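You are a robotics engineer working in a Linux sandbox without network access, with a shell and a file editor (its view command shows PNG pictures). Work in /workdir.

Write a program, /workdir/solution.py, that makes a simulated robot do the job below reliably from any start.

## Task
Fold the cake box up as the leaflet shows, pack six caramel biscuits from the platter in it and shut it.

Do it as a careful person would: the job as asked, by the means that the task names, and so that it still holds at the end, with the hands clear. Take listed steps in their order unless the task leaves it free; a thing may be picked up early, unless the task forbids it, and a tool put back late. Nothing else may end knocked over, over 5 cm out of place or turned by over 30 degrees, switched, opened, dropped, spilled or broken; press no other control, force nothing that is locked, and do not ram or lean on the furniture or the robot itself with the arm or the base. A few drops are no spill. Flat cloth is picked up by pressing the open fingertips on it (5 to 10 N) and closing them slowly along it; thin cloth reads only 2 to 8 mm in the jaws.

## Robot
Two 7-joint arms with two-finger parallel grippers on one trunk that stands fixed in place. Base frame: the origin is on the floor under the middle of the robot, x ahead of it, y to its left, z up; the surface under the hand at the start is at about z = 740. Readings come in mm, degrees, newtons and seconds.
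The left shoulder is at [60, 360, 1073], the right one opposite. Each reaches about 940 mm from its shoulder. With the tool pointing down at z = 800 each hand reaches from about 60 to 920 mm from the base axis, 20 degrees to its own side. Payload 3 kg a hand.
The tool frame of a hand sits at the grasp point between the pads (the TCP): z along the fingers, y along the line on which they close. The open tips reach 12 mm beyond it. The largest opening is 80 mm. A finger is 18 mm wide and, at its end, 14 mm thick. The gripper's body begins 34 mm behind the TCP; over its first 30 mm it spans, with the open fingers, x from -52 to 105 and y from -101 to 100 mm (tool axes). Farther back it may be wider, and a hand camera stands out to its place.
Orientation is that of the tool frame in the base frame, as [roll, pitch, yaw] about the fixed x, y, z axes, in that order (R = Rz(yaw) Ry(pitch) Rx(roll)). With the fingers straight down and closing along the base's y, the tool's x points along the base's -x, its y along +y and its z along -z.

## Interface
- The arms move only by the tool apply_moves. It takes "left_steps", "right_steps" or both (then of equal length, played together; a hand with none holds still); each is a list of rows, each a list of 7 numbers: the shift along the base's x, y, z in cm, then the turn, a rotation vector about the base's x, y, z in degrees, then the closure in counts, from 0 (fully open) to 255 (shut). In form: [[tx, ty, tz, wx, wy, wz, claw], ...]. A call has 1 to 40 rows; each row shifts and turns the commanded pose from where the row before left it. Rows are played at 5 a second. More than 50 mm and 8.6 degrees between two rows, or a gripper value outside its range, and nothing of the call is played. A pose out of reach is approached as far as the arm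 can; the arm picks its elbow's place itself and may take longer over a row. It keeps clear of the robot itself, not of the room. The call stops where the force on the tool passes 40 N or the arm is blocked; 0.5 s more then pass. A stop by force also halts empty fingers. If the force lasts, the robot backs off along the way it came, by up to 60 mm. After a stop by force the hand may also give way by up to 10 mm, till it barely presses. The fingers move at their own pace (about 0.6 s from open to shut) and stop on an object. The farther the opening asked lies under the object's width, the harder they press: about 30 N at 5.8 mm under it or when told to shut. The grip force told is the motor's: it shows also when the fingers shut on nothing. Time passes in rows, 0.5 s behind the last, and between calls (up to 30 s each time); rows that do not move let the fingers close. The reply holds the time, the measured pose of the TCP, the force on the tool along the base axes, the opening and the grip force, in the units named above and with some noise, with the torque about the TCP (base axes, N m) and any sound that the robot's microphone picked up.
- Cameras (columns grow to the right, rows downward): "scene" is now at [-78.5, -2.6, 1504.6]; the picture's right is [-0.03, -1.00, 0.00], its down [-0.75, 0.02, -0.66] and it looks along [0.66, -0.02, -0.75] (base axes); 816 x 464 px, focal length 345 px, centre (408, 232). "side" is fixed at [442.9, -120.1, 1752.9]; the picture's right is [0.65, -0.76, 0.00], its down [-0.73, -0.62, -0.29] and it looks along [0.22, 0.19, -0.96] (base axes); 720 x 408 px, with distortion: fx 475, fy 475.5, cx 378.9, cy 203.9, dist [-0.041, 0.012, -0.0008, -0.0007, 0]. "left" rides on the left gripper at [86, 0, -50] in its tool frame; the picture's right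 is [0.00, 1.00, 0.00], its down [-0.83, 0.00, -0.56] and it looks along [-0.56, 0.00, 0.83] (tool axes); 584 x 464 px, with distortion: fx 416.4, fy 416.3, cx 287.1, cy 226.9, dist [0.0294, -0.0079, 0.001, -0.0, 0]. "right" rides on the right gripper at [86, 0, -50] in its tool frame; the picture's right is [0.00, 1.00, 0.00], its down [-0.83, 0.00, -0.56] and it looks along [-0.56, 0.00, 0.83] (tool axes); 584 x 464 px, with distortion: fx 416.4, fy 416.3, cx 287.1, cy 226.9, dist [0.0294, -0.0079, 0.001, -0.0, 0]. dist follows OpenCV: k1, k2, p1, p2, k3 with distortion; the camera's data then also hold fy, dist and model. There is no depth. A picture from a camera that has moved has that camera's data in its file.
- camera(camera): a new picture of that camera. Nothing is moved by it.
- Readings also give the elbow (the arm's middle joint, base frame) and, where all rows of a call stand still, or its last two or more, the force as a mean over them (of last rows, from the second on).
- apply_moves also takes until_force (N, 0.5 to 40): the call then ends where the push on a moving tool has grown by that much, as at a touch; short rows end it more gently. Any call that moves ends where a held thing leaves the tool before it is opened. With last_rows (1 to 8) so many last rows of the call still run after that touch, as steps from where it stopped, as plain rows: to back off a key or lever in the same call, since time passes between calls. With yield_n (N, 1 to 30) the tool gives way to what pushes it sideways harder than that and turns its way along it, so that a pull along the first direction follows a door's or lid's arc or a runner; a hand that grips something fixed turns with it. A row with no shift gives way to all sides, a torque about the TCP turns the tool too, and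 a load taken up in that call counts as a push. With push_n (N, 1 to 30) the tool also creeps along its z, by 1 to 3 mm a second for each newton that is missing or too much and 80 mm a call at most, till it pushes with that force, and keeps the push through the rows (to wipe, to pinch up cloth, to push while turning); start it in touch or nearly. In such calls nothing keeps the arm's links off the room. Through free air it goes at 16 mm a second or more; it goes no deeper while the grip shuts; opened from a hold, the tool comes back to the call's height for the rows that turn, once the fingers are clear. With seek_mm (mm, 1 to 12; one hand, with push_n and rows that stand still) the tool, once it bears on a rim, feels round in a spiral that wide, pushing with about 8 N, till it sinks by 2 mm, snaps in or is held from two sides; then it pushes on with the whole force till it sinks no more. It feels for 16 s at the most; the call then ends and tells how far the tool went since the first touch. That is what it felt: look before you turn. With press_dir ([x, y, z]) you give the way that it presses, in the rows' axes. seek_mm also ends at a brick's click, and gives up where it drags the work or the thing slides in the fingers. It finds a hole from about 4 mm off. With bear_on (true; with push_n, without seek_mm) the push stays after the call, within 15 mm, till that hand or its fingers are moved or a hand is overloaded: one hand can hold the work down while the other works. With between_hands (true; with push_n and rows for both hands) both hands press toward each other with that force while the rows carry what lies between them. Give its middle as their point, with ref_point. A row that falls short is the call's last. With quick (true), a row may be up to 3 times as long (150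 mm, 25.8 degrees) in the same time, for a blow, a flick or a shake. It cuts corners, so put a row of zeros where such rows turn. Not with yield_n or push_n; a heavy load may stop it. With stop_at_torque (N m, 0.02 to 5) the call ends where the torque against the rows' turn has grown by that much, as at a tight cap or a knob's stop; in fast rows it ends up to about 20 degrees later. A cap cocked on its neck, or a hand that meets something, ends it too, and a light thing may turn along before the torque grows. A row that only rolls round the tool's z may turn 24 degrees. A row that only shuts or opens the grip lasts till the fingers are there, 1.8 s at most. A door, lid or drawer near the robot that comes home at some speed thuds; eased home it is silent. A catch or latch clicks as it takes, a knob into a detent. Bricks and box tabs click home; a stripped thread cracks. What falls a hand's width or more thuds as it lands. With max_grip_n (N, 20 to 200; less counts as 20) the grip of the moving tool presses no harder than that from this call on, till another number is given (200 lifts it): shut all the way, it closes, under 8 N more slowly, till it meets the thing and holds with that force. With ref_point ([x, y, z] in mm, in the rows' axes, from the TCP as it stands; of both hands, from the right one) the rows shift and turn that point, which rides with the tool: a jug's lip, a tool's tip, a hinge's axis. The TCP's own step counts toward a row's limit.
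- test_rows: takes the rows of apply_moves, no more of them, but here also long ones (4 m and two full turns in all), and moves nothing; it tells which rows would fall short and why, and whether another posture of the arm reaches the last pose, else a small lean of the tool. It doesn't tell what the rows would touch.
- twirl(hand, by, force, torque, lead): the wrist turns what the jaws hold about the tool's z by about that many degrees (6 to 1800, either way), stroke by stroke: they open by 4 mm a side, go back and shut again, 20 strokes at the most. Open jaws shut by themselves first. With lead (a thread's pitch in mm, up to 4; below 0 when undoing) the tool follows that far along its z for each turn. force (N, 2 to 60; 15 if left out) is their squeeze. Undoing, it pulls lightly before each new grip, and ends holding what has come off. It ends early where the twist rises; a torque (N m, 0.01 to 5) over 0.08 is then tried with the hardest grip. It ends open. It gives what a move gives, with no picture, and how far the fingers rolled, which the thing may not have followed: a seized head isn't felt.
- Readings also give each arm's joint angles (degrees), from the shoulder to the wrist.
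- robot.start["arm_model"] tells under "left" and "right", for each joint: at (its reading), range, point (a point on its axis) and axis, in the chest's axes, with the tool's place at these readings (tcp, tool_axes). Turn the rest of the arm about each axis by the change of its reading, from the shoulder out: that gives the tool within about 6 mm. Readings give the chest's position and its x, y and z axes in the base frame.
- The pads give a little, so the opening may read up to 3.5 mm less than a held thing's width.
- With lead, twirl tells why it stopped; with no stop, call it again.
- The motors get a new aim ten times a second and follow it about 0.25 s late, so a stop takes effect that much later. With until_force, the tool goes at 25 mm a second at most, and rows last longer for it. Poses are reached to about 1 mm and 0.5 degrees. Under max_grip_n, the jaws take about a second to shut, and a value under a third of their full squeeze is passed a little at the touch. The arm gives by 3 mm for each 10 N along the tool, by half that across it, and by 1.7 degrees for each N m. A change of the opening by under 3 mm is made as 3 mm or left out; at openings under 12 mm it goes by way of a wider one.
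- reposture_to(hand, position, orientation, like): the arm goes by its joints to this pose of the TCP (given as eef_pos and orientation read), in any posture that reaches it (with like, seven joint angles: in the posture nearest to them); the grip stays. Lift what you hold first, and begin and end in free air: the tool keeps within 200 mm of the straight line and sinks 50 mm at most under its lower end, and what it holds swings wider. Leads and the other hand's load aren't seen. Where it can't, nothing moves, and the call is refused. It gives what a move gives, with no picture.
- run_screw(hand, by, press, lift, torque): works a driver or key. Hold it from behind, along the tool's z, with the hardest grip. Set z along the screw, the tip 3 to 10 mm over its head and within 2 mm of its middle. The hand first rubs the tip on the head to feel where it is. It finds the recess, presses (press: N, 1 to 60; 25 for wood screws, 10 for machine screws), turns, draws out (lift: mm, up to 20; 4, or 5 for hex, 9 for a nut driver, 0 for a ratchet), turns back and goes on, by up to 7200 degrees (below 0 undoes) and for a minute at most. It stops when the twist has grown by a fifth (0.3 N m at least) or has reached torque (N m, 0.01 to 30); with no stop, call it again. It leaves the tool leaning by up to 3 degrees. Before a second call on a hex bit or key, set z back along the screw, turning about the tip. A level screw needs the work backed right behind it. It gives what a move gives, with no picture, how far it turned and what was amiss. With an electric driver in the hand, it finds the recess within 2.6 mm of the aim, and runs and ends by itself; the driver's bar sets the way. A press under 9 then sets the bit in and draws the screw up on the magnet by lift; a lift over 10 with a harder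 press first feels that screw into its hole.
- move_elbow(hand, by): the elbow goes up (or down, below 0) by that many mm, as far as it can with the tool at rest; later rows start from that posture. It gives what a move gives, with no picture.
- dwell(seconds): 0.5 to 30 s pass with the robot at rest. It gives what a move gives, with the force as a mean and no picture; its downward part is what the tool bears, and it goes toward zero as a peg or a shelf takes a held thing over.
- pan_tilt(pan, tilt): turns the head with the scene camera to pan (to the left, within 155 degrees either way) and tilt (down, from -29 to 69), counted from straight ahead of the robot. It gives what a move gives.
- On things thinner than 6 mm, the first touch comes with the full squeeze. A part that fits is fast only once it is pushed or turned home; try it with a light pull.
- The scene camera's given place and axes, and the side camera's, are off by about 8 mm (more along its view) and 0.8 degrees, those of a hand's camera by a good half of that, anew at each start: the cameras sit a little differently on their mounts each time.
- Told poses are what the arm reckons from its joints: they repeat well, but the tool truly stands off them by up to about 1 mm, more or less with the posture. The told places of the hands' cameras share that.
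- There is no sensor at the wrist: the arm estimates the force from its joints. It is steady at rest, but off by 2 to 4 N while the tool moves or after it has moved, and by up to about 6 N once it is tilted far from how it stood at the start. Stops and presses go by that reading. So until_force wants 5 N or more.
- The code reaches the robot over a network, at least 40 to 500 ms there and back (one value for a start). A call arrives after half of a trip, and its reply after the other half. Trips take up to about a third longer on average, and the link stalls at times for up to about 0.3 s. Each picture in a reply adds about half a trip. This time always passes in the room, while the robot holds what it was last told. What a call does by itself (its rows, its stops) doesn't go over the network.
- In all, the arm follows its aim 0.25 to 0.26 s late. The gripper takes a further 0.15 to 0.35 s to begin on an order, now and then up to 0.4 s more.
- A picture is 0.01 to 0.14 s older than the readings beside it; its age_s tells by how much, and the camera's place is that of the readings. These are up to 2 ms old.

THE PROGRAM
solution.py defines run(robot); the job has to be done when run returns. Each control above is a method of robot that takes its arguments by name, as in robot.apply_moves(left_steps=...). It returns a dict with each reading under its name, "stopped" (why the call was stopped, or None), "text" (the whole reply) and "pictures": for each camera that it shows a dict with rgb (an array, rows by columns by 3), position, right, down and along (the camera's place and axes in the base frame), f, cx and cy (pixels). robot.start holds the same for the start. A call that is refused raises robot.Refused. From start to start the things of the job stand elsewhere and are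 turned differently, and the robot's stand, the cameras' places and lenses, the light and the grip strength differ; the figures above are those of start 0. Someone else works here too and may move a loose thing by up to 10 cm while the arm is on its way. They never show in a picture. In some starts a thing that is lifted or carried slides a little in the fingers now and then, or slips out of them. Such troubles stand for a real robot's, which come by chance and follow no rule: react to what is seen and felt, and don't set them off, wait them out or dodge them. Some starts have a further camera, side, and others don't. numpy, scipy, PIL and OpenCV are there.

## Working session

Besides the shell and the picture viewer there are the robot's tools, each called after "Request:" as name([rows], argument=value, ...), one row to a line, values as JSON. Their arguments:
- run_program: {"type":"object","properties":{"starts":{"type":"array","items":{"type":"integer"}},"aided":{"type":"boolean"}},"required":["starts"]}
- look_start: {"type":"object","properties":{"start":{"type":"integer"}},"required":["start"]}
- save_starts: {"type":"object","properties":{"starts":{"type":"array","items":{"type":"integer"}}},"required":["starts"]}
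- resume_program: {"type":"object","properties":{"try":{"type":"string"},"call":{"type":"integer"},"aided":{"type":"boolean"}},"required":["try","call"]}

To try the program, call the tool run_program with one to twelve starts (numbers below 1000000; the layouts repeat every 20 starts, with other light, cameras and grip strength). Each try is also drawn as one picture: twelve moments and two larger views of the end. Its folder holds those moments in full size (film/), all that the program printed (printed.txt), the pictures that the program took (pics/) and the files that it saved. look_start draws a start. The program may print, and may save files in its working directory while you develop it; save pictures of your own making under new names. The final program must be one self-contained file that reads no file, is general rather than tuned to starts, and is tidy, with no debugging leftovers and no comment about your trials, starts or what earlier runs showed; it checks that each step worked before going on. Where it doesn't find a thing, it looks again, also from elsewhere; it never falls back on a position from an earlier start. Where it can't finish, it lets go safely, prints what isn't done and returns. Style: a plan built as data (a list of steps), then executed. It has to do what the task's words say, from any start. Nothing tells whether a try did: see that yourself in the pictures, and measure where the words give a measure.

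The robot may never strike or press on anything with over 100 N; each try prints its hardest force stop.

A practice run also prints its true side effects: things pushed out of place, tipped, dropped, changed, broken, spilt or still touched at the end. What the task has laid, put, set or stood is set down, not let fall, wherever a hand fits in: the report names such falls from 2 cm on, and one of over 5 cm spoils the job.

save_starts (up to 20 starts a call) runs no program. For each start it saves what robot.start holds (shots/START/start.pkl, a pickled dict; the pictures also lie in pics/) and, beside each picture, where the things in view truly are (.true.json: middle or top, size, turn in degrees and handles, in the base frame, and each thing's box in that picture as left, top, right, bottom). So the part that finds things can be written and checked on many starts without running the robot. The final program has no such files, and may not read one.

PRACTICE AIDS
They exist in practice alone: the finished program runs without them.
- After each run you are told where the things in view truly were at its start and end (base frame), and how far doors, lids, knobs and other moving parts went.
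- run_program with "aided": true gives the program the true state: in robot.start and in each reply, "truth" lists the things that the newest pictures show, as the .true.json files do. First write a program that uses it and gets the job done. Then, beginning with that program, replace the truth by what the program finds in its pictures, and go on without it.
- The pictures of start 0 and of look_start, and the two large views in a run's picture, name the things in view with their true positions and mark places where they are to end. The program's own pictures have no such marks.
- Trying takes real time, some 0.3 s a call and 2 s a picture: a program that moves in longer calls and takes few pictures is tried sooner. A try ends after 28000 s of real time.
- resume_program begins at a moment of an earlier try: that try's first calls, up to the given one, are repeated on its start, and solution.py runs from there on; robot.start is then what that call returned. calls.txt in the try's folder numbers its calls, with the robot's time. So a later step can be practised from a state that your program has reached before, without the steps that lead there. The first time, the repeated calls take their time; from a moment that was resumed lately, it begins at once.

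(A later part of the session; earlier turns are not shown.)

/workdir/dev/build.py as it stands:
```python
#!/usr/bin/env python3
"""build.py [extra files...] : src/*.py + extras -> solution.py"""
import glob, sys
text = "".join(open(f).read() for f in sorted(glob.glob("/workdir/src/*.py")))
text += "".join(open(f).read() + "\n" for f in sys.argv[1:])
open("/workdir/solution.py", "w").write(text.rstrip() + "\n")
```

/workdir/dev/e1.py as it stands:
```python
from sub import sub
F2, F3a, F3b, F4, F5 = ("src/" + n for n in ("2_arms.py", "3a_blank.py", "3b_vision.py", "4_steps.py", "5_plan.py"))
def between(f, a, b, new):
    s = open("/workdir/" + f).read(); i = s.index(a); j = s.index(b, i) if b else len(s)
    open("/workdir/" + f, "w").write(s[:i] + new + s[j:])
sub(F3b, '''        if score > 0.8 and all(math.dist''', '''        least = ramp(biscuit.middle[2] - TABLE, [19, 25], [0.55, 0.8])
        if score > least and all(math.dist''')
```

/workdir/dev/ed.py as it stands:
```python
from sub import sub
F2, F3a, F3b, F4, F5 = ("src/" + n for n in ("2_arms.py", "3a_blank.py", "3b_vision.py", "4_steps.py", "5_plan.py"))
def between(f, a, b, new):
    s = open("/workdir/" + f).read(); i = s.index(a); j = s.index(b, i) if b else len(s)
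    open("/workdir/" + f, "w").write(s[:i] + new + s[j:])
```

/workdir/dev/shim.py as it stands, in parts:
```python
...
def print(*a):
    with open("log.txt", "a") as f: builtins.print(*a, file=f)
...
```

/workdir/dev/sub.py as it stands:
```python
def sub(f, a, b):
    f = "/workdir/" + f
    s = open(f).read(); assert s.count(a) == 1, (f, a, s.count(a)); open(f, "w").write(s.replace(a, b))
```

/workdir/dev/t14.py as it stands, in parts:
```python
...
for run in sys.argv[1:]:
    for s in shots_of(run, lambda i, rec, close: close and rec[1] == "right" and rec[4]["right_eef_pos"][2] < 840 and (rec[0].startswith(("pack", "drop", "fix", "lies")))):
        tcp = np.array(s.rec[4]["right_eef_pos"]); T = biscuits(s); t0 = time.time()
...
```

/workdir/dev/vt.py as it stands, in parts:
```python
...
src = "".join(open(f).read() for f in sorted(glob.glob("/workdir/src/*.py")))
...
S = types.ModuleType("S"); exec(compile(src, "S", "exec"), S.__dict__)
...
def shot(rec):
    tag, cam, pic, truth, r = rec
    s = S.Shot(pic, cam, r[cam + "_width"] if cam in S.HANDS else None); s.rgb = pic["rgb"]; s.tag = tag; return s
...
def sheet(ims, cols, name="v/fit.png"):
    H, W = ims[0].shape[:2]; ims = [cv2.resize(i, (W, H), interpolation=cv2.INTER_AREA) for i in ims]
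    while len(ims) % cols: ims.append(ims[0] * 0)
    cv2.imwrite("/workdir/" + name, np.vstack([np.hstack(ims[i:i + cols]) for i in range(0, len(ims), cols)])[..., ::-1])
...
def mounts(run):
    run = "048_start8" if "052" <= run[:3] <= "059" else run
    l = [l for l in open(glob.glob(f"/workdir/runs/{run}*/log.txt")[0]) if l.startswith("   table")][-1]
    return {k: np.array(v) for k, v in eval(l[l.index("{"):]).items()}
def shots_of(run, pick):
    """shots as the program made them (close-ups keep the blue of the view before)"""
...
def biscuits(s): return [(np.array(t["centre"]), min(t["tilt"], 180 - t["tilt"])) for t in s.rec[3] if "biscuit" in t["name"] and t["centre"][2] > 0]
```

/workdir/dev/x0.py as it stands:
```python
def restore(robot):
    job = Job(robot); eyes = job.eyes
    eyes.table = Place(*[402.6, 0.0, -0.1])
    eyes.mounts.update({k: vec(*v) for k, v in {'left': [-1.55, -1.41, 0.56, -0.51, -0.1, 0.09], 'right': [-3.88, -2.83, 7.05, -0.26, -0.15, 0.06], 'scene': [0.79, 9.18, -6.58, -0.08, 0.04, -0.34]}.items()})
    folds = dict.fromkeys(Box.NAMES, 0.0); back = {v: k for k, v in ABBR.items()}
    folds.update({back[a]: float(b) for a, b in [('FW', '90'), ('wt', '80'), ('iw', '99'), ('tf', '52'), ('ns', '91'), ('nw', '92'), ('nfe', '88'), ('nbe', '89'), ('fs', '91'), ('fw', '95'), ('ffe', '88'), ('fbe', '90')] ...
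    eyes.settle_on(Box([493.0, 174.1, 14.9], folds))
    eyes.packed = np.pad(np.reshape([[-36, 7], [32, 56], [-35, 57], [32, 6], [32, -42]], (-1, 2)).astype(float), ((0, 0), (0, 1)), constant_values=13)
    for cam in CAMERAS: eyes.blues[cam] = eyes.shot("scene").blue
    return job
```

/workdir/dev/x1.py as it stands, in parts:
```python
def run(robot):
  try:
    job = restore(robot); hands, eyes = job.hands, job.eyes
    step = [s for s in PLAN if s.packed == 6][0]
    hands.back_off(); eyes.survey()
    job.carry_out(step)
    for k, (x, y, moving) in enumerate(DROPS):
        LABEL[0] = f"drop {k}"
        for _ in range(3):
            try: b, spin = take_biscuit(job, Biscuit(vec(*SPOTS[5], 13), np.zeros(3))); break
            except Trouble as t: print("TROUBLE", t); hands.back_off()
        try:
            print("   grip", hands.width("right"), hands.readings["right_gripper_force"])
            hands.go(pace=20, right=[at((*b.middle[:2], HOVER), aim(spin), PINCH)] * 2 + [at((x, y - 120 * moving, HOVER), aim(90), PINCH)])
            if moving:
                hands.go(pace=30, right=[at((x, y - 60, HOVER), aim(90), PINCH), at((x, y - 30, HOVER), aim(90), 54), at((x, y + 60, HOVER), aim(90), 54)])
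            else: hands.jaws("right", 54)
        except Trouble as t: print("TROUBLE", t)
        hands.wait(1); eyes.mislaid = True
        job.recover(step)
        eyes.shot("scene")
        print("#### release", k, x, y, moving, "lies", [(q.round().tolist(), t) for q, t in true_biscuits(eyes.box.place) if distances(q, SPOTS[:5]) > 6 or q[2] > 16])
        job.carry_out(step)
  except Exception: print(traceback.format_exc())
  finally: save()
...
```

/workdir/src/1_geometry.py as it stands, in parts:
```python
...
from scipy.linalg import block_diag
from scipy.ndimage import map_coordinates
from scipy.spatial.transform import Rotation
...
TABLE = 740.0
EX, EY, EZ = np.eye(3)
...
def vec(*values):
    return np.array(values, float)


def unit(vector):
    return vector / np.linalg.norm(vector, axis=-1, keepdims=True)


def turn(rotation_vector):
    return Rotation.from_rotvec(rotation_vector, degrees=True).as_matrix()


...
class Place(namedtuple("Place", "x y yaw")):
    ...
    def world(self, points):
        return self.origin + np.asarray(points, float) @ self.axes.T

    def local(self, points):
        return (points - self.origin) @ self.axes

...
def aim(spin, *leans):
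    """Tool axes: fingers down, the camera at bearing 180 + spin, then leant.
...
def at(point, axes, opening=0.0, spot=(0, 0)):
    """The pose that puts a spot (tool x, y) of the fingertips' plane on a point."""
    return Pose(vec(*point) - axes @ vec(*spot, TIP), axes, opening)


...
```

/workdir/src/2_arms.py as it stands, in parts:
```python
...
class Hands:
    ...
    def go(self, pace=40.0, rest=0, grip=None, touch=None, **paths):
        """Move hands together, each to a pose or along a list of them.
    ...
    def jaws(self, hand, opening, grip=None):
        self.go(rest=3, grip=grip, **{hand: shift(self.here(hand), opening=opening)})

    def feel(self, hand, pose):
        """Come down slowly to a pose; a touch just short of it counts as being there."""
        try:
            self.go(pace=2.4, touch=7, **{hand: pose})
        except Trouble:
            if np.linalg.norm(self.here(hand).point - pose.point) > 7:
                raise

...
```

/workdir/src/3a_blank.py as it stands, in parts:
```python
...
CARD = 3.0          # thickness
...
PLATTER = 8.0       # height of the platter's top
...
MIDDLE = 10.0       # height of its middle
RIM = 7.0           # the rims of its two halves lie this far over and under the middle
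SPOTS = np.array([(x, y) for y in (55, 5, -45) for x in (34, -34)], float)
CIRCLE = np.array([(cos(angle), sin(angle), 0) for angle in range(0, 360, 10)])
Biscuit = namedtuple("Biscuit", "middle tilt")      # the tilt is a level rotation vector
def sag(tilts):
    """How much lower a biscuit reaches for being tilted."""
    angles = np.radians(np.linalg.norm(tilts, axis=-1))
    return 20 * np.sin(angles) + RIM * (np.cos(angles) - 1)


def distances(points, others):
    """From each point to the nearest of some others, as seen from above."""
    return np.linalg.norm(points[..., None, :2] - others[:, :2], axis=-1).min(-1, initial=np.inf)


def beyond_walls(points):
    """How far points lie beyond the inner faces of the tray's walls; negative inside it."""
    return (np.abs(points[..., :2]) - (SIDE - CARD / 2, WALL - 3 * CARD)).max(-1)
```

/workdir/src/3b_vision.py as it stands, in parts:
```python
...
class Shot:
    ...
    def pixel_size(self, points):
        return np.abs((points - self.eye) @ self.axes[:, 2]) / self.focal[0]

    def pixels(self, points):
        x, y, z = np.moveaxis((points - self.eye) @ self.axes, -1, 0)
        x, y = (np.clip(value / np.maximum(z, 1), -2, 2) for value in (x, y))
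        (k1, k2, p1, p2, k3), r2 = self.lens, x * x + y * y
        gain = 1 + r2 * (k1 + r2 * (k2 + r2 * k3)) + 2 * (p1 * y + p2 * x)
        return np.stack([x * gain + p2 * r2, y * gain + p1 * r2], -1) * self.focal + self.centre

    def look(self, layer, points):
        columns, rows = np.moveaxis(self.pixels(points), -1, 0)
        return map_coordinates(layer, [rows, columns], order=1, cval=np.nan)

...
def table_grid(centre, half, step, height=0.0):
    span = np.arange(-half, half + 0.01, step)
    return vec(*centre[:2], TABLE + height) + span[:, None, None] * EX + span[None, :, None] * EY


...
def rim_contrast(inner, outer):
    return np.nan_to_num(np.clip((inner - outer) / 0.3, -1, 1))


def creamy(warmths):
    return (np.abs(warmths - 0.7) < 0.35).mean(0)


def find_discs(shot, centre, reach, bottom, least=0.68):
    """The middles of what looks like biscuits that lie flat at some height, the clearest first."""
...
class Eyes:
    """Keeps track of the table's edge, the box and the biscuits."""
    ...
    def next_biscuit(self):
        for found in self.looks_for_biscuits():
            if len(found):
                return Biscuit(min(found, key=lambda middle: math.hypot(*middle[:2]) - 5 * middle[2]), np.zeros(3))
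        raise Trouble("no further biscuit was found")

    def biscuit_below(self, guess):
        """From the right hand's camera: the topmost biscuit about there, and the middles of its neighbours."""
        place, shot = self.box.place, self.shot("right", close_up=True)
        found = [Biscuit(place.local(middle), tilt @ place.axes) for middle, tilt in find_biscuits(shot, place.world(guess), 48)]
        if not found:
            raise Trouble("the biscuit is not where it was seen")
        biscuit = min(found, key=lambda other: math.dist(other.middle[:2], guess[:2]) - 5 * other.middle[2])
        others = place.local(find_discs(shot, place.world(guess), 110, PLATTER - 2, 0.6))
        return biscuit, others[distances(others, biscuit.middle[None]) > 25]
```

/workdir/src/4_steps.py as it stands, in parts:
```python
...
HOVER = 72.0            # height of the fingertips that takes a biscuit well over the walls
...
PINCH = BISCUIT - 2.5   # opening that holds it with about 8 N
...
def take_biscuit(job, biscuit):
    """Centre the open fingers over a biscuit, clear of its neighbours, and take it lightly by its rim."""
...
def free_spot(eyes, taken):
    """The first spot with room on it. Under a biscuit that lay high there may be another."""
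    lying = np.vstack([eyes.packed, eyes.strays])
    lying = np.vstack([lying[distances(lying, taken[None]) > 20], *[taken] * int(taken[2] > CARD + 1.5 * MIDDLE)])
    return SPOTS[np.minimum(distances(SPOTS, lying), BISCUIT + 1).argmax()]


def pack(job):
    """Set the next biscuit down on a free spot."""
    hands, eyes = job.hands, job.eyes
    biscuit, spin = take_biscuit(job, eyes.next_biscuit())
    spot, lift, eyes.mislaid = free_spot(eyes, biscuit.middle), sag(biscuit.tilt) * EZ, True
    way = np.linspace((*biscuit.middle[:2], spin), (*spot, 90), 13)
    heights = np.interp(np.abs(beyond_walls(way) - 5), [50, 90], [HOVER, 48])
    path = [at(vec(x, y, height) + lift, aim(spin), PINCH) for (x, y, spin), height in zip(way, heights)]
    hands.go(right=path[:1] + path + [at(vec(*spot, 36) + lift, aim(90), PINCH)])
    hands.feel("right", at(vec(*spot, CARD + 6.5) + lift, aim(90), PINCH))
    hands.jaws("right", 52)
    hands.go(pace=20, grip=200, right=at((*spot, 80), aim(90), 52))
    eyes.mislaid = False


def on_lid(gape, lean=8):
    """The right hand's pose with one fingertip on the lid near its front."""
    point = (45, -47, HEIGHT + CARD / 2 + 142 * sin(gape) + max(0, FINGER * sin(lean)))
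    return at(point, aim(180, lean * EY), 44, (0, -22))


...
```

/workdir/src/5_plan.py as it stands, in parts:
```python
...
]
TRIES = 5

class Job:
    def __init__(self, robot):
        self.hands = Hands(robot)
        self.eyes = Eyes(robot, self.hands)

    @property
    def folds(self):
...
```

View /workdir/v/fit.png

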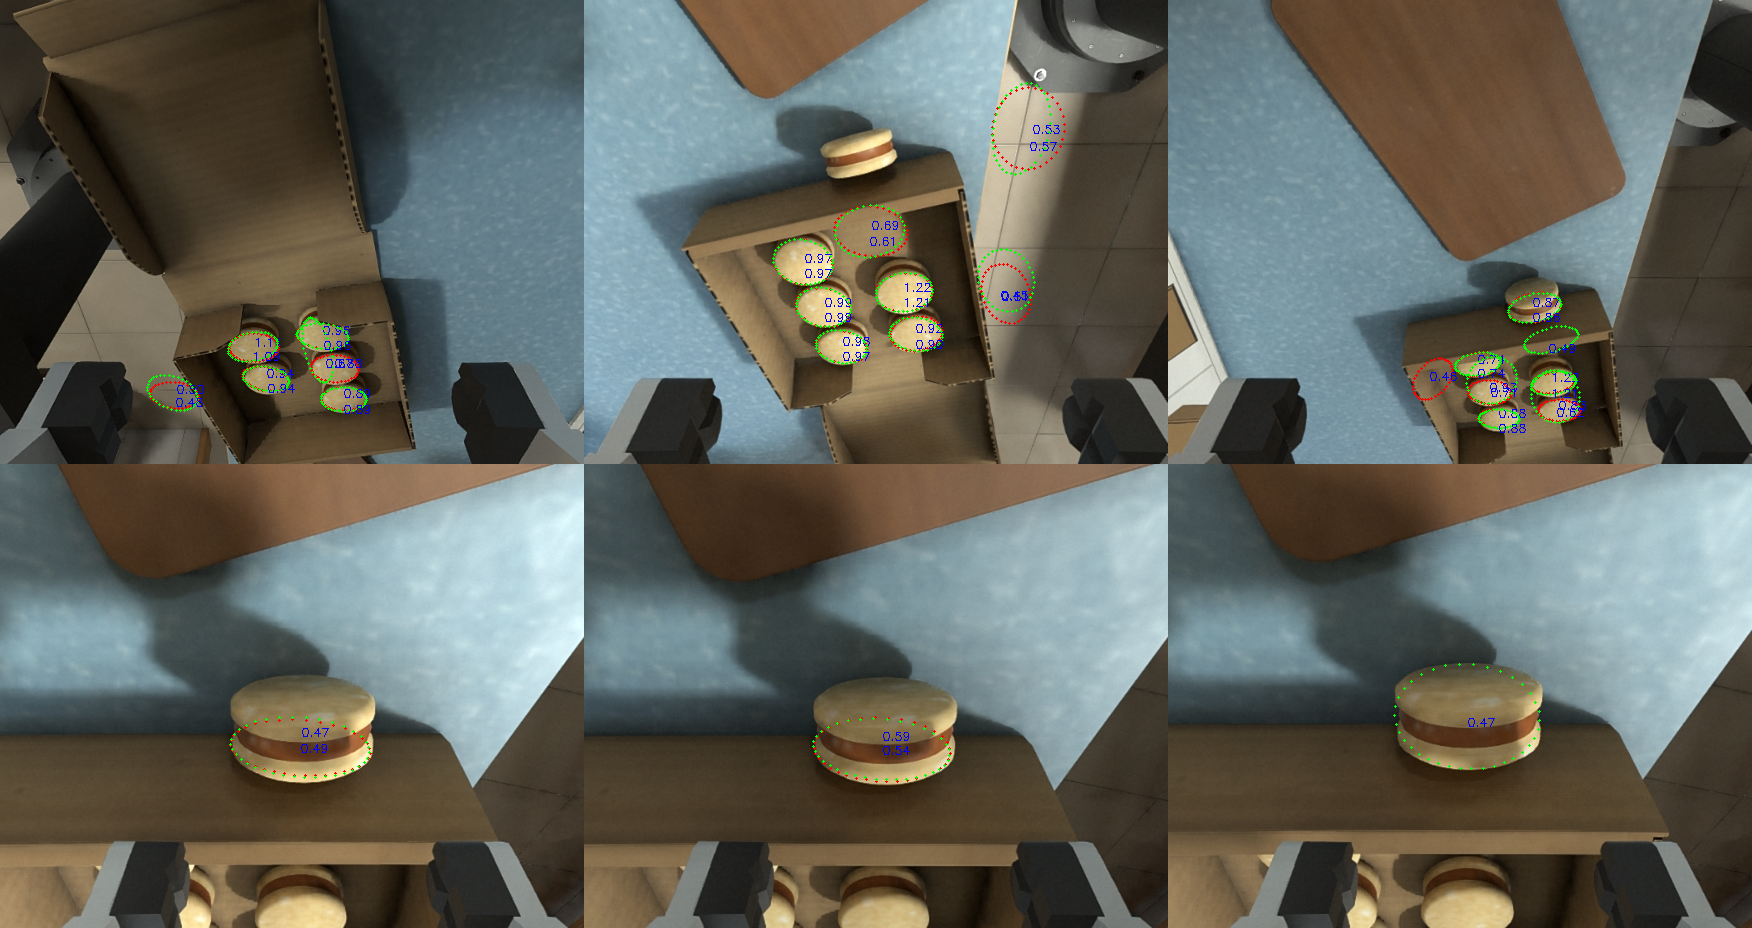

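```bash
cd /workdir/dev; cp ed.py e1.py; cat >> e1.py <<'E'
between(F3b, "def fit_biscuit", "def find_table_edge", '''def judge_biscuits(shot, poses, slack):
    """How well a picture shows biscuits (middle and tilt): the rims of both halves, and the caramel between them."""
    axes, ray = turn(poses[:, 3:] @ (EX, EY)), unit(poses[:, :3] - shot.eye)
    out, up = np.einsum("nij,kj->kni", axes, CIRCLE), axes[..., 2]
    up = -up * np.sign((up * ray).sum(-1, keepdims=True))
    across = unit(up * (out * ray).sum(-1, keepdims=True) - out * (up * ray).sum(-1, keepdims=True))
    ring, flank = poses[:, :3] + 20 * out + 2.5 * across, np.clip(-4 * (out * ray).sum(-1) - 0.6, 0, 1)
    upper, lower = (rim_contrast(*(shot.look(shot.pale, ring + height * up + by * across) for by in (-slack, slack)))
                    for height in (RIM, -RIM))
    caramel = np.clip(np.nan_to_num(shot.look(shot.warmth, ring + 3 * up) - CARAMEL) / 0.3, 0, 1)
    top = creamy(shot.look(shot.warmth, poses[:, :3] + RIM * up + 12 * out))
    sunk = np.maximum(0, TABLE + 2 + MIDDLE + sag(poses[:, 3:]) - poses[:, 2])
    return (upper + flank * (lower + 2 * caramel - 1.2)).mean(0) * top - sunk / 20 - sag(poses[:, 3:]) / 300


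def fit_biscuit(shot, guess):
    """The biscuit about there, however it is tilted, and how well the picture bears it out."""
    tilts = [(0, 0)] + [tilt * way[:2] for tilt in (25, 50, 78) for way in CIRCLE[::3]]
    points, ray = table_grid(guess, 12, 3, guess[2] - TABLE).reshape(-1, 3), unit(guess - shot.eye)
    poses = np.array([(*(point + sag(tilt) * ray / ray[2]), *tilt) for tilt in tilts for point in points])
    pose = poses[judge_biscuits(shot, poses, 2.5).argmax()]
    moves = np.array(list(itertools.product((0, -1, 1), repeat=5)), float) @ block_diag([EX, EY, 3 * ray], 4 * np.eye(2))
    for stride, slack in ((2, 2.5), (1, 1.5), (0.5, 0.9), (0.25, 0.5)):
        for _ in range(5):
            poses = pose + stride * moves
            pose = poses[judge_biscuits(shot, poses, max(slack, 1.5 * shot.pixel_size(guess))).argmax()]
    return Biscuit(pose[:3], pose[3:] @ (EX, EY)), judge_biscuits(shot, pose[None], 2)[0]


def find_biscuits(shot, centre, reach):
    """The biscuits near a place, also those that stand, lean on something or lie on each other."""
    fits = [fit_biscuit(shot, guess) for bottom in (5, 20) for guess in find_discs(shot, centre, reach, bottom, 0.3)]
    found = []
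    for biscuit, score in sorted(fits, key=lambda fit: -fit[1]):
        if score > 0.85 and all(math.dist(biscuit.middle, other.middle) > 18 for other in found):
            found.append(biscuit)
    return found


CARAMEL = 1.0


''')
E
python3 e1.py
cat > t15.py <<'E'
from vt import *
SETS = (("058", (9, 10, 11, 13, 18, 20, 21, 36)), ("056", (9,)), ("055", (9,)), ("054", (9, 10)), ("052", (11, 12, 15)), ("053", (7, 13)), ("048_start17", (90, 95, 113)), ("046_start6", (102, 110)), ("048_start5", (94, 123)), ("048_start18", (94, 113)))
data = []
for run, idx in SETS:
    for s in shots_of(run, lambda i, rec, close: i in idx): s.run = run; data.append(s)
def one(k):
    s = data[k]; tcp = np.array(s.rec[4][s.camera + "_eef_pos"]); T = biscuits(s); t0 = time.time()
    if s.camera == "scene": return "", None
    c, reach = (tcp, 48) if tcp[2] < 900 else ((492, 130), 130)
    G = [g for bottom in (5, 20) for g in S.find_discs(s, c, reach, bottom, 0.3)]
    fits = [S.fit_biscuit(s, g) for g in G]; txt = f"{s.run} #{s.i} {s.camera} {'close' if tcp[2] < 900 else ''} n{len(G)} {time.time() - t0:.1f}s"
    im = np.ascontiguousarray(s.rgb).copy(); used = set()
    for c0, t in T:
        if np.abs(c0[:2] - c[:2]).max() > reach: continue
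        m = [(f[1], j) for j, f in enumerate(fits) if np.linalg.norm(f[0].middle - c0) < 19]; used |= {j for _, j in m}
        if not m: txt += f" | miss t{t}"; continue
        b, sc = fits[max(m)[1]]; txt += f" | {sc:.2f} e{np.linalg.norm((b.middle - c0)[:2]):.0f},{(b.middle - c0)[2]:.0f} t{np.linalg.norm(b.tilt):.0f}/{t}"
    txt += f" || false {max([f[1] for j, f in enumerate(fits) if j not in used], default=0):.2f}"
    for (m, t), sc in fits:
        if sc > 0.7:
            A = S.turn(t)
            for p in s.pixels(m + 7 * A[:, 2] + 22.2 * S.CIRCLE @ A.T): cv2.circle(im, tuple(int(v) for v in p), 1, (255, 0, 0), -1)
    return txt, im
from multiprocessing import Pool
R = Pool(2).map(one, range(len(data)))
for r in R: print(r[0])
pickle.dump([r[1] for r in R], open("/tmp/ims.pkl", "wb"))
E
OMP_NUM_THREADS=1 python3 t15.py
```

```text
multiprocessing.pool.RemoteTraceback: 
"""
Traceback (most recent call last):
  File "/workdir/dev/t15.py", line 7, in one
    s = data[k]; tcp = np.array(s.rec[4][s.camera + "_eef_pos"]); T = biscuits(s); t0 = time.time()
                                ~~~~~~~~^^^^^^^^^^^^^^^^^^^^^^^
KeyError: 'scene_eef_pos'
"""

The above exception was the direct cause of the following exception:

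Traceback (most recent call last):
  File "/workdir/dev/t15.py", line 25, in <module>
    R = Pool(2).map(one, range(len(data)))
KeyError: 'scene_eef_pos'
```

```bash
cd /workdir/dev; sed -i 's/lambda i, rec, close: i in idx)/lambda i, rec, close: i in idx and rec[1] != "scene")/' t15.py; OMP_NUM_THREADS=1 python3 t15.py
```

```text
058 #9 right close n3 0.4s | 1.05 e1,1 t3/0 || false 1.12
058 #10 left  n18 2.6s | 0.79 e0,0 t3/0 | 1.24 e3,3 t10/0 | 1.17 e4,3 t6/0 | 1.05 e1,0 t3/0 | 0.98 e6,4 t4/0 | miss t74 || false 0.72
058 #11 right  n22 3.1s | 1.24 e1,0 t3/0 | 1.04 e2,2 t4/0 | 1.13 e1,0 t3/0 | 1.52 e1,-1 t0/0 | 1.03 e2,-0 t1/0 | miss t74 || false 0.68
058 #13 right close n6 0.9s || false 1.44
058 #18 right  n0 0.0s | miss t0 | miss t0 | miss t0 | miss t0 | miss t0 | miss t74 || false 0.00
058 #20 right  n23 3.3s | 0.94 e1,0 t3/0 | 0.82 e10,6 t5/0 | 1.05 e1,1 t4/0 | 1.56 e0,-0 t2/0 | 0.44 e4,7 t25/0 | 1.26 e3,2 t75/74 || false 0.55
058 #21 right close n2 0.3s | 1.23 e1,-1 t77/74 || false 0.54
058 #36 right close n3 0.4s | 0.74 e12,11 t46/74 || false 0.37
056 #9 right close n3 0.4s | 1.05 e1,-1 t1/0 || false 1.06
055 #9 right close n6 0.8s | 1.32 e2,-2 t1/0 || false 1.14
054 #9 right close n7 1.0s | 1.28 e0,1 t4/0 || false 1.26
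054 #10 right close n7 1.0s | 1.24 e0,-1 t1/0 | 1.34 e0,0 t3/0 || false 0.82
052 #11 left  n18 2.6s | 0.76 e0,1 t5/0 | 1.23 e4,3 t7/0 | 1.15 e3,2 t6/0 | 1.04 e2,2 t2/0 | 0.98 e3,1 t6/0 | miss t34 || false 0.62
052 #12 right  n23 3.8s | 1.23 e0,1 t4/0 | 1.09 e2,2 t5/0 | 1.14 e1,1 t3/0 | 1.51 e1,-0 t1/0 | 1.05 e2,-0 t2/0 | 1.02 e3,8 t36/34 || false 0.52
052 #15 right  n0 0.0s | miss t0 | miss t0 | miss t0 | miss t0 | miss t0 | miss t34 || false 0.00
053 #7 right close n2 0.4s | 1.21 e1,-1 t10/12 || false 0.00
053 #13 right close n2 0.3s | 1.29 e1,1 t16/15 || false 0.00
048_start17 #90 right close n2 0.3s | 1.55 e2,-4 t1/0 || false 0.00
048_start17 #95 right close n4 0.6s | 1.51 e2,-3 t3/0 || false 1.32
048_start17 #113 right  n22 3.4s | 1.23 e1,2 t7/0 | 1.26 e3,3 t6/0 | 1.32 e2,-0 t2/0 | 1.55 e1,0 t2/0 | 1.21 e2,1 t3/0 || false 0.50
046_start6 #102 right close n2 0.3s | 1.41 e3,-3 t2/0 || false 0.00
046_start6 #110 right close n2 0.3s | 1.38 e3,-3 t2/0 || false 0.00
048_start5 #94 right close n2 0.4s | 1.44 e3,-3 t3/0 || false 0.00
048_start5 #123 left  n17 2.8s | 0.70 e10,9 t18/0 | 1.26 e1,-1 t0/0 | 1.00 e3,1 t2/0 | 0.98 e3,1 t4/0 | 0.96 e3,1 t3/0 | 1.12 e4,1 t5/0 || false 0.52
048_start18 #94 right close n2 0.3s | 1.37 e1,-1 t1/0 || false 0.00
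```

```bash
cd /workdir/dev; cat > t16.py <<'E'
from vt import *
ims = []
for run, i in (("058", 11), ("058", 36), ("058", 9), ("058", 20), ("048_start5", 123), ("046_start6", 102)):
    s = shots_of(run, lambda k, rec, close: k == i)[0]
    w = np.nan_to_num(s.warmth); size = int(12 / s.pixel_size(S.vec(*(s.eye + s.axes[:, 2] * (s.eye[2] - 760) / -s.axes[2, 2])))) | 1
    k = cv2.getStructuringElement(cv2.MORPH_ELLIPSE, (size, size))
    top = cv2.morphologyEx(w, cv2.MORPH_TOPHAT, k)
    im = np.ascontiguousarray(s.rgb).copy(); im[(top > 0.3) & (w > 1.1)] = (255, 0, 255); ims.append(im)
    n, lab, st, cen = cv2.connectedComponentsWithStats(((top > 0.3) & (w > 1.1)).astype(np.uint8))
    print(run, i, size, sorted((st[1:, 4] * (12 / size) ** 2).round().astype(int).tolist())[::-1][:14])
sheet(ims, 3)
E
python3 t16.py
```

```text
058 11 17 [228, 108, 99, 90, 61, 53, 44, 39, 32, 30, 21, 14, 7, 6]
058 36 39 [207, 106, 90, 21, 9, 2, 1, 1, 0, 0, 0, 0, 0, 0]
058 9 39 [269, 119, 109, 71, 71, 44, 20, 18, 7, 6, 6, 4, 3, 2]
058 20 15 [124, 109, 77, 49, 33, 31, 31, 30, 24, 18, 17, 7, 6, 4]
048_start5 123 17 [69, 67, 43, 34, 29, 20, 19, 11, 11, 11, 10, 5, 3, 3]
046_start6 102 39 [109, 69, 50, 48, 38, 12, 4, 3, 2, 2, 1, 1, 1, 1]
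```

View /workdir/v/fit.png

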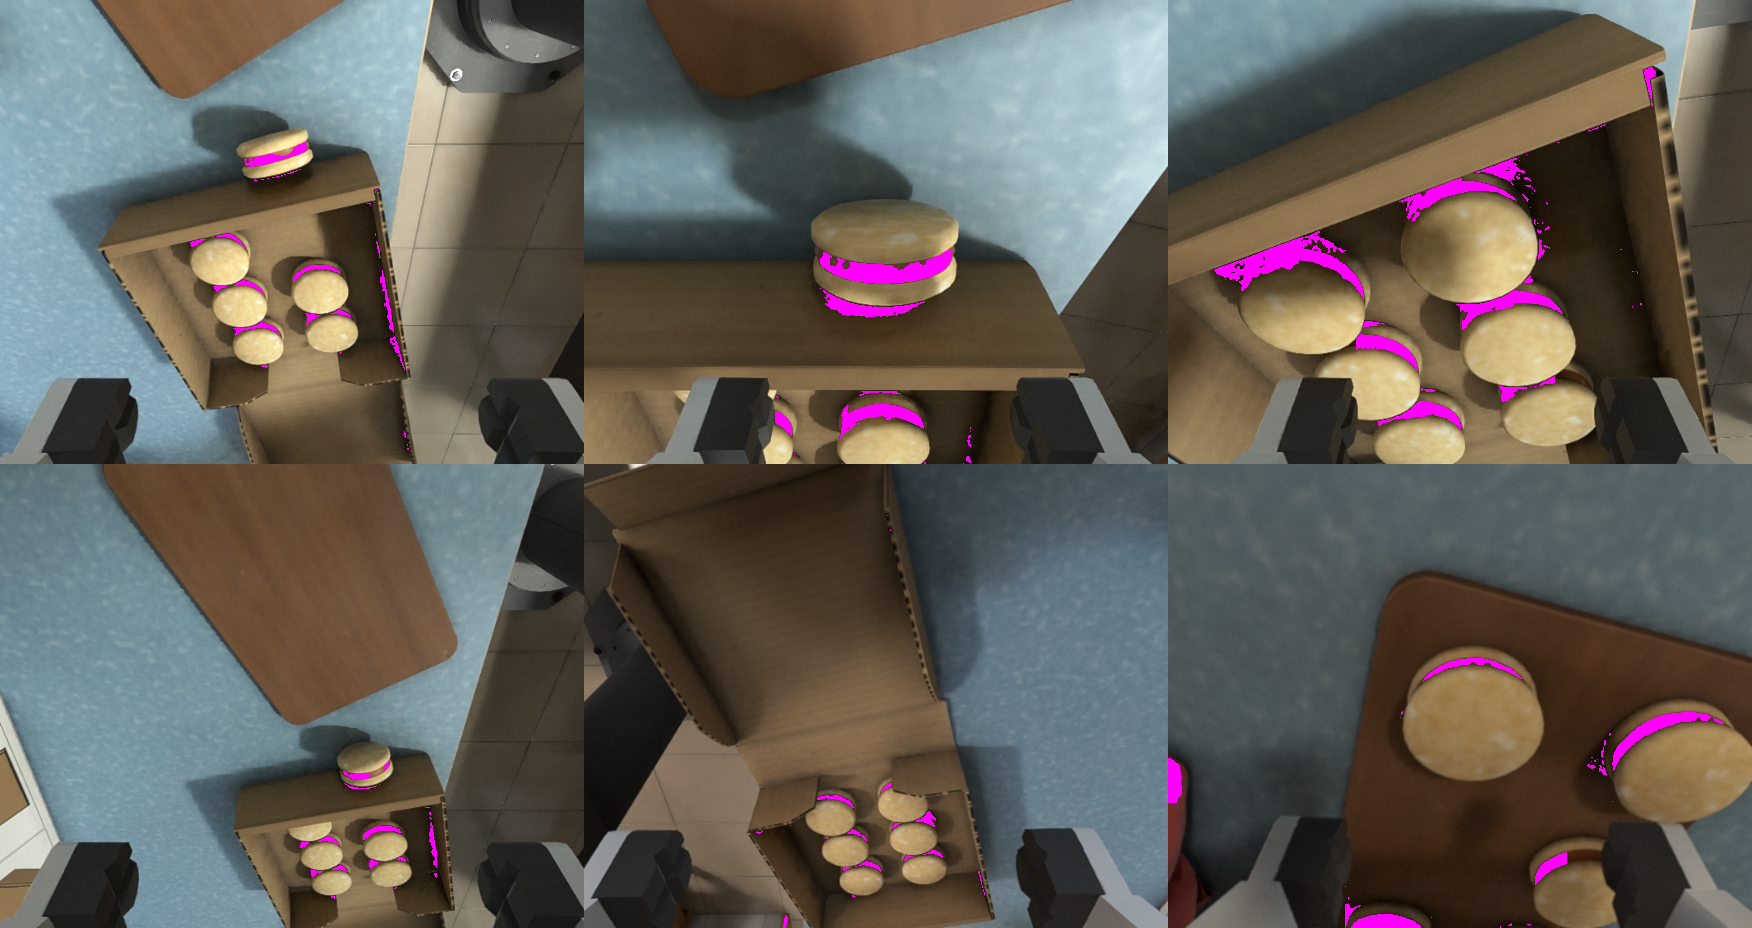

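```bash
cd /workdir/dev; cp ed.py e1.py; cat >> e1.py <<'E'
sub(F3b, "def judge_biscuits", '''def find_streaks(shot, centre, reach):
    """The middles of broad streaks of caramel, such as a biscuit shows that is seen edge on."""
    grid = table_grid(centre, reach, 1.5, CARD + MIDDLE)
    warmth = np.nan_to_num(shot.look(shot.warmth, grid))
    streaks, count = label((white_tophat(warmth, 9) > 0.3) & (warmth > 1.1))
    return [points.mean(0) for points in (grid[streaks == index + 1] for index in range(count)) if len(points) > 45]


def judge_biscuits''')
sub("src/1_geometry.py", "from scipy.ndimage import map_coordinates", "from scipy.ndimage import label, map_coordinates, white_tophat")
sub(F3b, "ring + 3 * up) - CARAMEL)", "ring + 4 * up) - 1)")
sub(F3b, "CARAMEL = 1.0\n\n\n", "")
sub(F3b, '''    fits = [fit_biscuit(shot, guess) for bottom in (5, 20) for guess in find_discs(shot, centre, reach, bottom, 0.3)]
''', '''    guesses = [guess for bottom in (5, 20) for guess in find_discs(shot, centre, reach, bottom, 0.35)]
    fits = [fit_biscuit(shot, guess) for guess in guesses + find_streaks(shot, centre, reach)]
''')
E
python3 e1.py; sed -i 's/for g in S.find_discs(s, c, reach, bottom, 0.3)\]$/for g in S.find_discs(s, c, reach, bottom, 0.35)] + S.find_streaks(s, c, reach)/; s/if np.abs(c0\[:2\] - c\[:2\]).max() > reach: continue/if np.abs(c0[:2] - c[:2]).max() > reach: used |= {j for j, f in enumerate(fits) if np.linalg.norm(f[0].middle - c0) < 19}; continue/' t15.py;  OMP_NUM_THREADS=1 python3 t15.py
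```

```text
058 #9 right close n6 1.0s | 1.06 e0,-0 t2/0 || false 0.54
058 #10 left  n18 3.0s | 0.77 e1,1 t4/0 | 1.22 e2,0 t4/0 | 1.15 e5,3 t4/0 | 1.04 e6,3 t3/0 | 0.93 e10,6 t6/0 | miss t74 || false 0.66
058 #11 right  n26 4.2s | 1.19 e1,1 t0/0 | 1.01 e2,1 t2/0 | 1.09 e1,-1 t1/0 | 1.50 e1,-0 t2/0 | 1.01 e2,-1 t0/0 | 1.47 e0,2 t80/74 || false 0.68
058 #13 right close n7 1.1s || false 0.36
058 #18 right  n0 0.0s | miss t0 | miss t0 | miss t0 | miss t0 | miss t0 | miss t74 || false 0.00
058 #20 right  n23 3.8s | 0.87 e2,0 t4/0 | 0.75 e11,6 t5/0 | 1.02 e1,0 t2/0 | 1.51 e1,0 t4/0 | 0.44 e4,7 t25/0 | 1.27 e1,2 t74/74 || false 0.75
058 #21 right close n3 0.5s | 1.17 e0,-1 t77/74 || false 0.00
058 #36 right close n3 0.5s | 0.80 e12,10 t45/74 || false 0.00
056 #9 right close n6 1.0s | 1.05 e1,-1 t1/0 || false 0.74
055 #9 right close n6 1.0s | 1.28 e2,-2 t0/0 || false 0.52
054 #9 right close n8 1.3s | 1.20 e0,-1 t2/0 || false 0.73
054 #10 right close n7 1.2s | 1.29 e1,-0 t2/0 | 1.23 e1,-1 t2/0 || false 0.74
052 #11 left  n17 2.8s | 0.74 e1,1 t4/0 | 1.22 e1,-1 t0/0 | 1.11 e3,1 t4/0 | 1.03 e9,5 t3/0 | 0.91 e8,4 t5/0 | miss t34 || false 0.65
052 #12 right  n27 4.2s | 1.18 e0,0 t2/0 | 1.06 e4,3 t3/0 | 1.12 e1,0 t3/0 | 1.48 e1,-0 t2/0 | 1.03 e2,-0 t1/0 | 1.00 e2,6 t33/34 || false 0.62
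052 #15 right  n0 0.0s | miss t0 | miss t0 | miss t0 | miss t0 | miss t0 | miss t34 || false 0.00
053 #7 right close n2 0.3s | 1.23 e1,-1 t9/12 || false 0.00
053 #13 right close n2 0.3s | 1.29 e1,1 t16/15 || false 0.00
048_start17 #90 right close n3 0.5s | 1.51 e1,-2 t0/0 || false 0.00
048_start17 #95 right close n5 0.8s | 1.52 e3,-4 t4/0 || false 0.00
048_start17 #113 right  n24 3.7s | 1.19 e0,1 t4/0 | 1.22 e2,2 t4/0 | 1.29 e2,-0 t2/0 | 1.52 e1,-0 t1/0 | 1.21 e1,1 t3/0 || false 0.66
046_start6 #102 right close n2 0.3s | 1.40 e3,-3 t2/0 || false 0.00
046_start6 #110 right close n2 0.3s | 1.36 e3,-3 t2/0 || false 0.00
048_start5 #94 right close n2 0.3s | 1.42 e3,-4 t4/0 || false 0.00
048_start5 #123 left  n19 3.0s | 0.65 e12,10 t17/0 | 1.19 e2,-0 t1/0 | 0.96 e7,4 t4/0 | 0.89 e2,1 t4/0 | 0.93 e5,2 t4/0 | 1.09 e1,-1 t0/0 || false 0.50
048_start18 #94 right close n2 0.3s | 1.33 e0,-1 t3/0 || false 0.00
```

```bash
cd /workdir/dev; cp ed.py e1.py; cat >> e1.py <<'E'
sub(F3b, '''    return (upper + flank * (lower + 2 * caramel - 1.2)).mean(0) * top - sunk / 20 - sag(poses[:, 3:]) / 300
''', '''    side = (flank * (lower + 2 * caramel - 1.2)).sum(0) / np.maximum(flank.sum(0), 8)
    return (upper.mean(0) + 0.3 * side) * top - sunk / 20 - sag(poses[:, 3:]) / 300
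''')
sub(F3b, '''    pose = poses[judge_biscuits(shot, poses, 2.5).argmax()]
    moves = np.array(list(itertools.product((0, -1, 1), repeat=5)), float) @ block_diag([EX, EY, 3 * ray], 4 * np.eye(2))
    for stride, slack in ((2, 2.5), (1, 1.5), (0.5, 0.9), (0.25, 0.5)):
        for _ in range(5):
            poses = pose + stride * moves
            pose = poses[judge_biscuits(shot, poses, max(slack, 1.5 * shot.pixel_size(guess))).argmax()]
    return Biscuit(pose[:3], pose[3:] @ (EX, EY)), judge_biscuits(shot, pose[None], 2)[0]
''', '''    poses = poses.reshape(len(tilts), -1, 5)
    moves = np.array(list(itertools.product((0, -1, 1), repeat=5)), float) @ block_diag([EX, EY, 3 * ray], 4 * np.eye(2))
    for rivals, stride, slack in [(6, 2, 2.5)] * 2 + [(3, 1, 1.5)] * 3 + [(1, 0.5, 0.9)] * 4 + [(1, 0.25, 0.5)] * 4 + [(1, 0, 0.5)]:
        scores = judge_biscuits(shot, poses.reshape(-1, 5), max(slack, 1.5 * shot.pixel_size(guess))).reshape(len(poses), -1)
        best = np.argsort(-scores.max(1))[:rivals]
        poses = poses[best, scores[best].argmax(1), None] + stride * moves
    pose = poses[0, 0]
    return Biscuit(pose[:3], pose[3:] @ (EX, EY)), judge_biscuits(shot, pose[None], 2)[0]
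''')
E
python3 e1.py;  OMP_NUM_THREADS=1 python3 t15.py
```

```text
058 #9 right close n6 1.2s | 1.04 e0,-0 t2/0 || false 0.57
058 #10 left  n18 3.5s | 0.78 e1,0 t3/0 | 1.13 e2,0 t4/0 | 1.11 e7,5 t5/0 | 1.02 e3,1 t2/0 | 0.94 e10,5 t6/0 | miss t74 || false 0.61
058 #11 right  n26 5.1s | 1.15 e1,1 t0/0 | 1.00 e1,0 t2/0 | 1.08 e0,-0 t2/0 | 1.42 e0,0 t4/0 | 1.01 e2,-1 t1/0 | 1.33 e0,2 t79/74 || false 0.72
058 #13 right close n7 1.4s || false 0.36
058 #18 right  n0 0.0s | miss t0 | miss t0 | miss t0 | miss t0 | miss t0 | miss t74 || false 0.00
058 #20 right  n23 4.6s | 0.90 e6,3 t4/0 | 0.79 e11,6 t5/0 | 1.01 e1,0 t2/0 | 1.39 e0,-0 t2/0 | 0.54 e1,2 t10/0 | 1.17 e1,2 t74/74 || false 0.78
058 #21 right close n3 0.6s | 1.06 e1,-0 t76/74 || false 0.69
058 #36 right close n3 0.6s | 1.29 e1,2 t75/74 || false 0.69
056 #9 right close n6 1.2s | 1.03 e1,-1 t1/0 || false 0.60
055 #9 right close n6 1.2s | 1.24 e2,-2 t0/0 || false 0.60
054 #9 right close n8 1.6s | 1.17 e0,-1 t2/0 || false 0.73
054 #10 right close n7 1.4s | 1.22 e1,-1 t2/0 | 1.18 e1,-0 t3/0 || false 0.78
052 #11 left  n17 3.3s | 0.76 e1,1 t4/0 | 1.13 e1,-1 t0/0 | 1.10 e9,5 t6/0 | 1.02 e5,3 t2/0 | 0.92 e14,8 t7/0 | miss t34 || false 0.59
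052 #12 right  n27 5.4s | 1.15 e1,-0 t2/0 | 1.05 e1,1 t3/0 | 1.05 e1,0 t2/0 | 1.40 e1,0 t3/0 | 1.03 e2,-1 t0/0 | 1.01 e3,8 t35/34 || false 0.62
052 #15 right  n0 0.0s | miss t0 | miss t0 | miss t0 | miss t0 | miss t0 | miss t34 || false 0.00
053 #7 right close n2 0.4s | 1.20 e1,-1 t9/12 || false 0.00
053 #13 right close n2 0.4s | 1.21 e1,1 t16/15 || false 0.00
048_start17 #90 right close n3 0.6s | 1.42 e1,-3 t2/0 || false 0.00
048_start17 #95 right close n5 1.0s | 1.45 e2,-3 t3/0 || false 0.00
048_start17 #113 right  n24 4.8s | 1.15 e0,0 t4/0 | 1.17 e2,2 t4/0 | 1.24 e2,-0 t2/0 | 1.43 e1,1 t3/0 | 1.17 e2,0 t1/0 || false 0.61
046_start6 #102 right close n2 0.4s | 1.35 e2,-2 t3/0 || false 0.00
046_start6 #110 right close n2 0.4s | 1.32 e3,-4 t4/0 || false 0.00
048_start5 #94 right close n2 0.4s | 1.37 e3,-4 t5/0 || false 0.00
048_start5 #123 left  n19 3.7s | 0.73 e11,10 t17/0 | 1.12 e2,-0 t1/0 | 0.96 e8,4 t5/0 | 0.92 e7,3 t5/0 | 0.94 e8,4 t4/0 | 1.07 e1,-1 t1/0 || false 0.54
048_start18 #94 right close n2 0.4s | 1.30 e2,-3 t5/0 || false 0.00
```

```bash
cd /workdir/dev; cat > t17.py <<'E'
from vt import *
import inspect
data = []
for run in ("046_start6", "048_start8", "048_start17", "048_start5", "048_start18"):
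    data += shots_of(run, lambda i, rec, close: close and rec[0].startswith("pack") and rec[1] == "right" and rec[4]["right_eef_pos"][2] < 840)[::2]
i = src.index("def judge_biscuits"); code = src[i:src.index("def fit_biscuit")]
def test(tag, *subs):
    c = code
    for a, b in subs: assert a in c; c = c.replace(a, b)
    exec(c, S.__dict__); E = []
    for s in data:
        tcp = np.array(s.rec[4]["right_eef_pos"]); c0, tilt = min(biscuits(s), key=lambda b: np.linalg.norm(b[0][:2] - tcp[:2]))
        if np.linalg.norm(c0[:2] - tcp[:2]) > 40: continue
        (m, t), score = S.fit_biscuit(s, S.find_discs(s, c0, 30, 5, 0.3)[0])
        away = S.unit((c0 - s.eye) * [1, 1, 0]); side = np.cross(S.EZ, away)
        E.append([score, (m - c0) @ away, (m - c0) @ side, (m - c0)[2], t @ side, t @ away])
    E = np.array(E); print(tag, "median", np.median(E, 0), "sd", E.std(0), "max", np.abs(E).max(0)[1:4])
test("now")
test("no caramel", ("2 * caramel", "2"))
test("h2", ("ring + 4 * up", "ring + 2 * up"))
test("h5", ("ring + 4 * up", "ring + 5 * up"))
test("r19.7", ("20 * out", "19.7 * out"))
test("r19.7 h3", ("20 * out", "19.7 * out"), ("ring + 4 * up", "ring + 3 * up"))
E
python3 t17.py
```

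```text
now median [ 1.39  2.45  0.56 -3.16 -3.87  0.36] sd [0.04 0.84 0.66 0.55 1.05 0.79] max [3.7  1.35 4.42]
no caramel median [ 1.52  0.68  0.51 -1.36  0.    0.  ] sd [0.02 1.11 0.75 1.2  1.03 0.64] max [3.28 1.65 3.  ]
h2 median [ 1.38  2.66  0.57 -2.91 -2.58 -0.12] sd [0.04 0.74 0.67 0.45 0.59 0.65] max [4.   1.32 4.15]
h5 median [ 1.37  2.3   0.35 -3.31 -4.79  0.32] sd [0.06 1.26 0.62 1.16 1.6  0.9 ] max [3.67 1.2  3.9 ]
r19.7 median [ 1.39  1.18  0.56 -1.72 -4.12  0.28] sd [0.04 0.83 0.66 0.51 0.87 0.82] max [2.56 1.32 3.27]
r19.7 h3 median [ 1.4   1.42  0.56 -1.95 -3.16  0.06] sd [0.04 0.82 0.66 0.55 0.81 0.78] max [2.74 1.26 3.27]
```

```bash
cd /workdir/dev; cp ed.py e1.py; cat >> e1.py <<'E'
sub(F3b, "+ 20 * out + 2.5 * across", "+ 19.6 * out + 2.5 * across")
sub(F3b, "ring + 4 * up", "ring + 2.5 * up")
sub(F3b, '''    poses = np.array([(*(point + sag(tilt) * ray / ray[2]), *tilt) for tilt in tilts for point in points])
    poses = poses.reshape(len(tilts), -1, 5)
''', '''    poses = np.array([[(*point, *tilt) for point in points + sag(tilt) * ray / ray[2]] for tilt in tilts])
''')
sub(F3b, '''        found = [Biscuit(place.local(middle), tilt @ place.axes) for middle, tilt in find_biscuits(shot, place.world(guess), 48)]
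''', '''        found = [Biscuit(place.local(middle), tilt @ place.axes) for middle, tilt in find_biscuits(shot, place.world(guess), 48)]
        found = [other for other in found if (np.linalg.norm(self.packed - other.middle, axis=1) > 9).all()]
''')
between(F4, "def pack(job)", "def on_lid", '''def put_biscuit(hands, biscuit, spin, point, axes):
    """Carry the held biscuit over the walls, bring the fingertips down to a point and let go."""
    way = np.linspace((*biscuit.middle[:2], spin), (*point[:2], 90), 13)
    heights = np.interp(np.abs(beyond_walls(way) - 5), [50, 90], [HOVER, 48]) + sag(biscuit.tilt)
    path = [at((x, y, height), aim(spin), PINCH) for (x, y, spin), height in zip(way, heights)]
    hands.go(right=path[:1] + path + [at(point + 26 * EZ, axes, PINCH)])
    hands.feel("right", at(point, axes, PINCH))
    hands.jaws("right", 52)
    hands.go(pace=20, grip=200, right=at(point - 70 * axes[:, 2], axes, 52))


def pack(job):
    """Set the next biscuit down on a free spot. One that stands on its edge is first laid flat where another lay."""
    hands, eyes = job.hands, job.eyes
    biscuit, spin = take_biscuit(job, eyes.next_biscuit())
    job.vacant, eyes.mislaid = max(job.vacant, biscuit.middle[:2], key=beyond_walls), True
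    if np.linalg.norm(biscuit.tilt) > 60:
        put_biscuit(hands, biscuit, spin, vec(*job.vacant, PLATTER + 15), aim(90, 45 * EY))
        biscuit, spin = take_biscuit(job, Biscuit(vec(*job.vacant, PLATTER + MIDDLE), np.zeros(3)))
    put_biscuit(hands, biscuit, spin, vec(*free_spot(eyes, biscuit.middle), CARD + 6.5 + sag(biscuit.tilt)), aim(90))
    eyes.mislaid = False


''')
sub(F5, '''        self.eyes = Eyes(robot, self.hands)
''', '''        self.eyes = Eyes(robot, self.hands)
        self.vacant = np.zeros(2)   # a place that a biscuit has been taken from
''')
sub(F5, "TRIES = 5", "TRIES = 6")
sub("dev/x1.py", '''        for _ in range(3):
''', '''        eyes.packed = eyes.packed[distances(eyes.packed, SPOTS[5:]) > 20]
        for _ in range(3):
''')
E
python3 e1.py; cd ..;  python3 dev/build.py dev/shim.py dev/x0.py dev/x1.py
```

```text
(no output)
```

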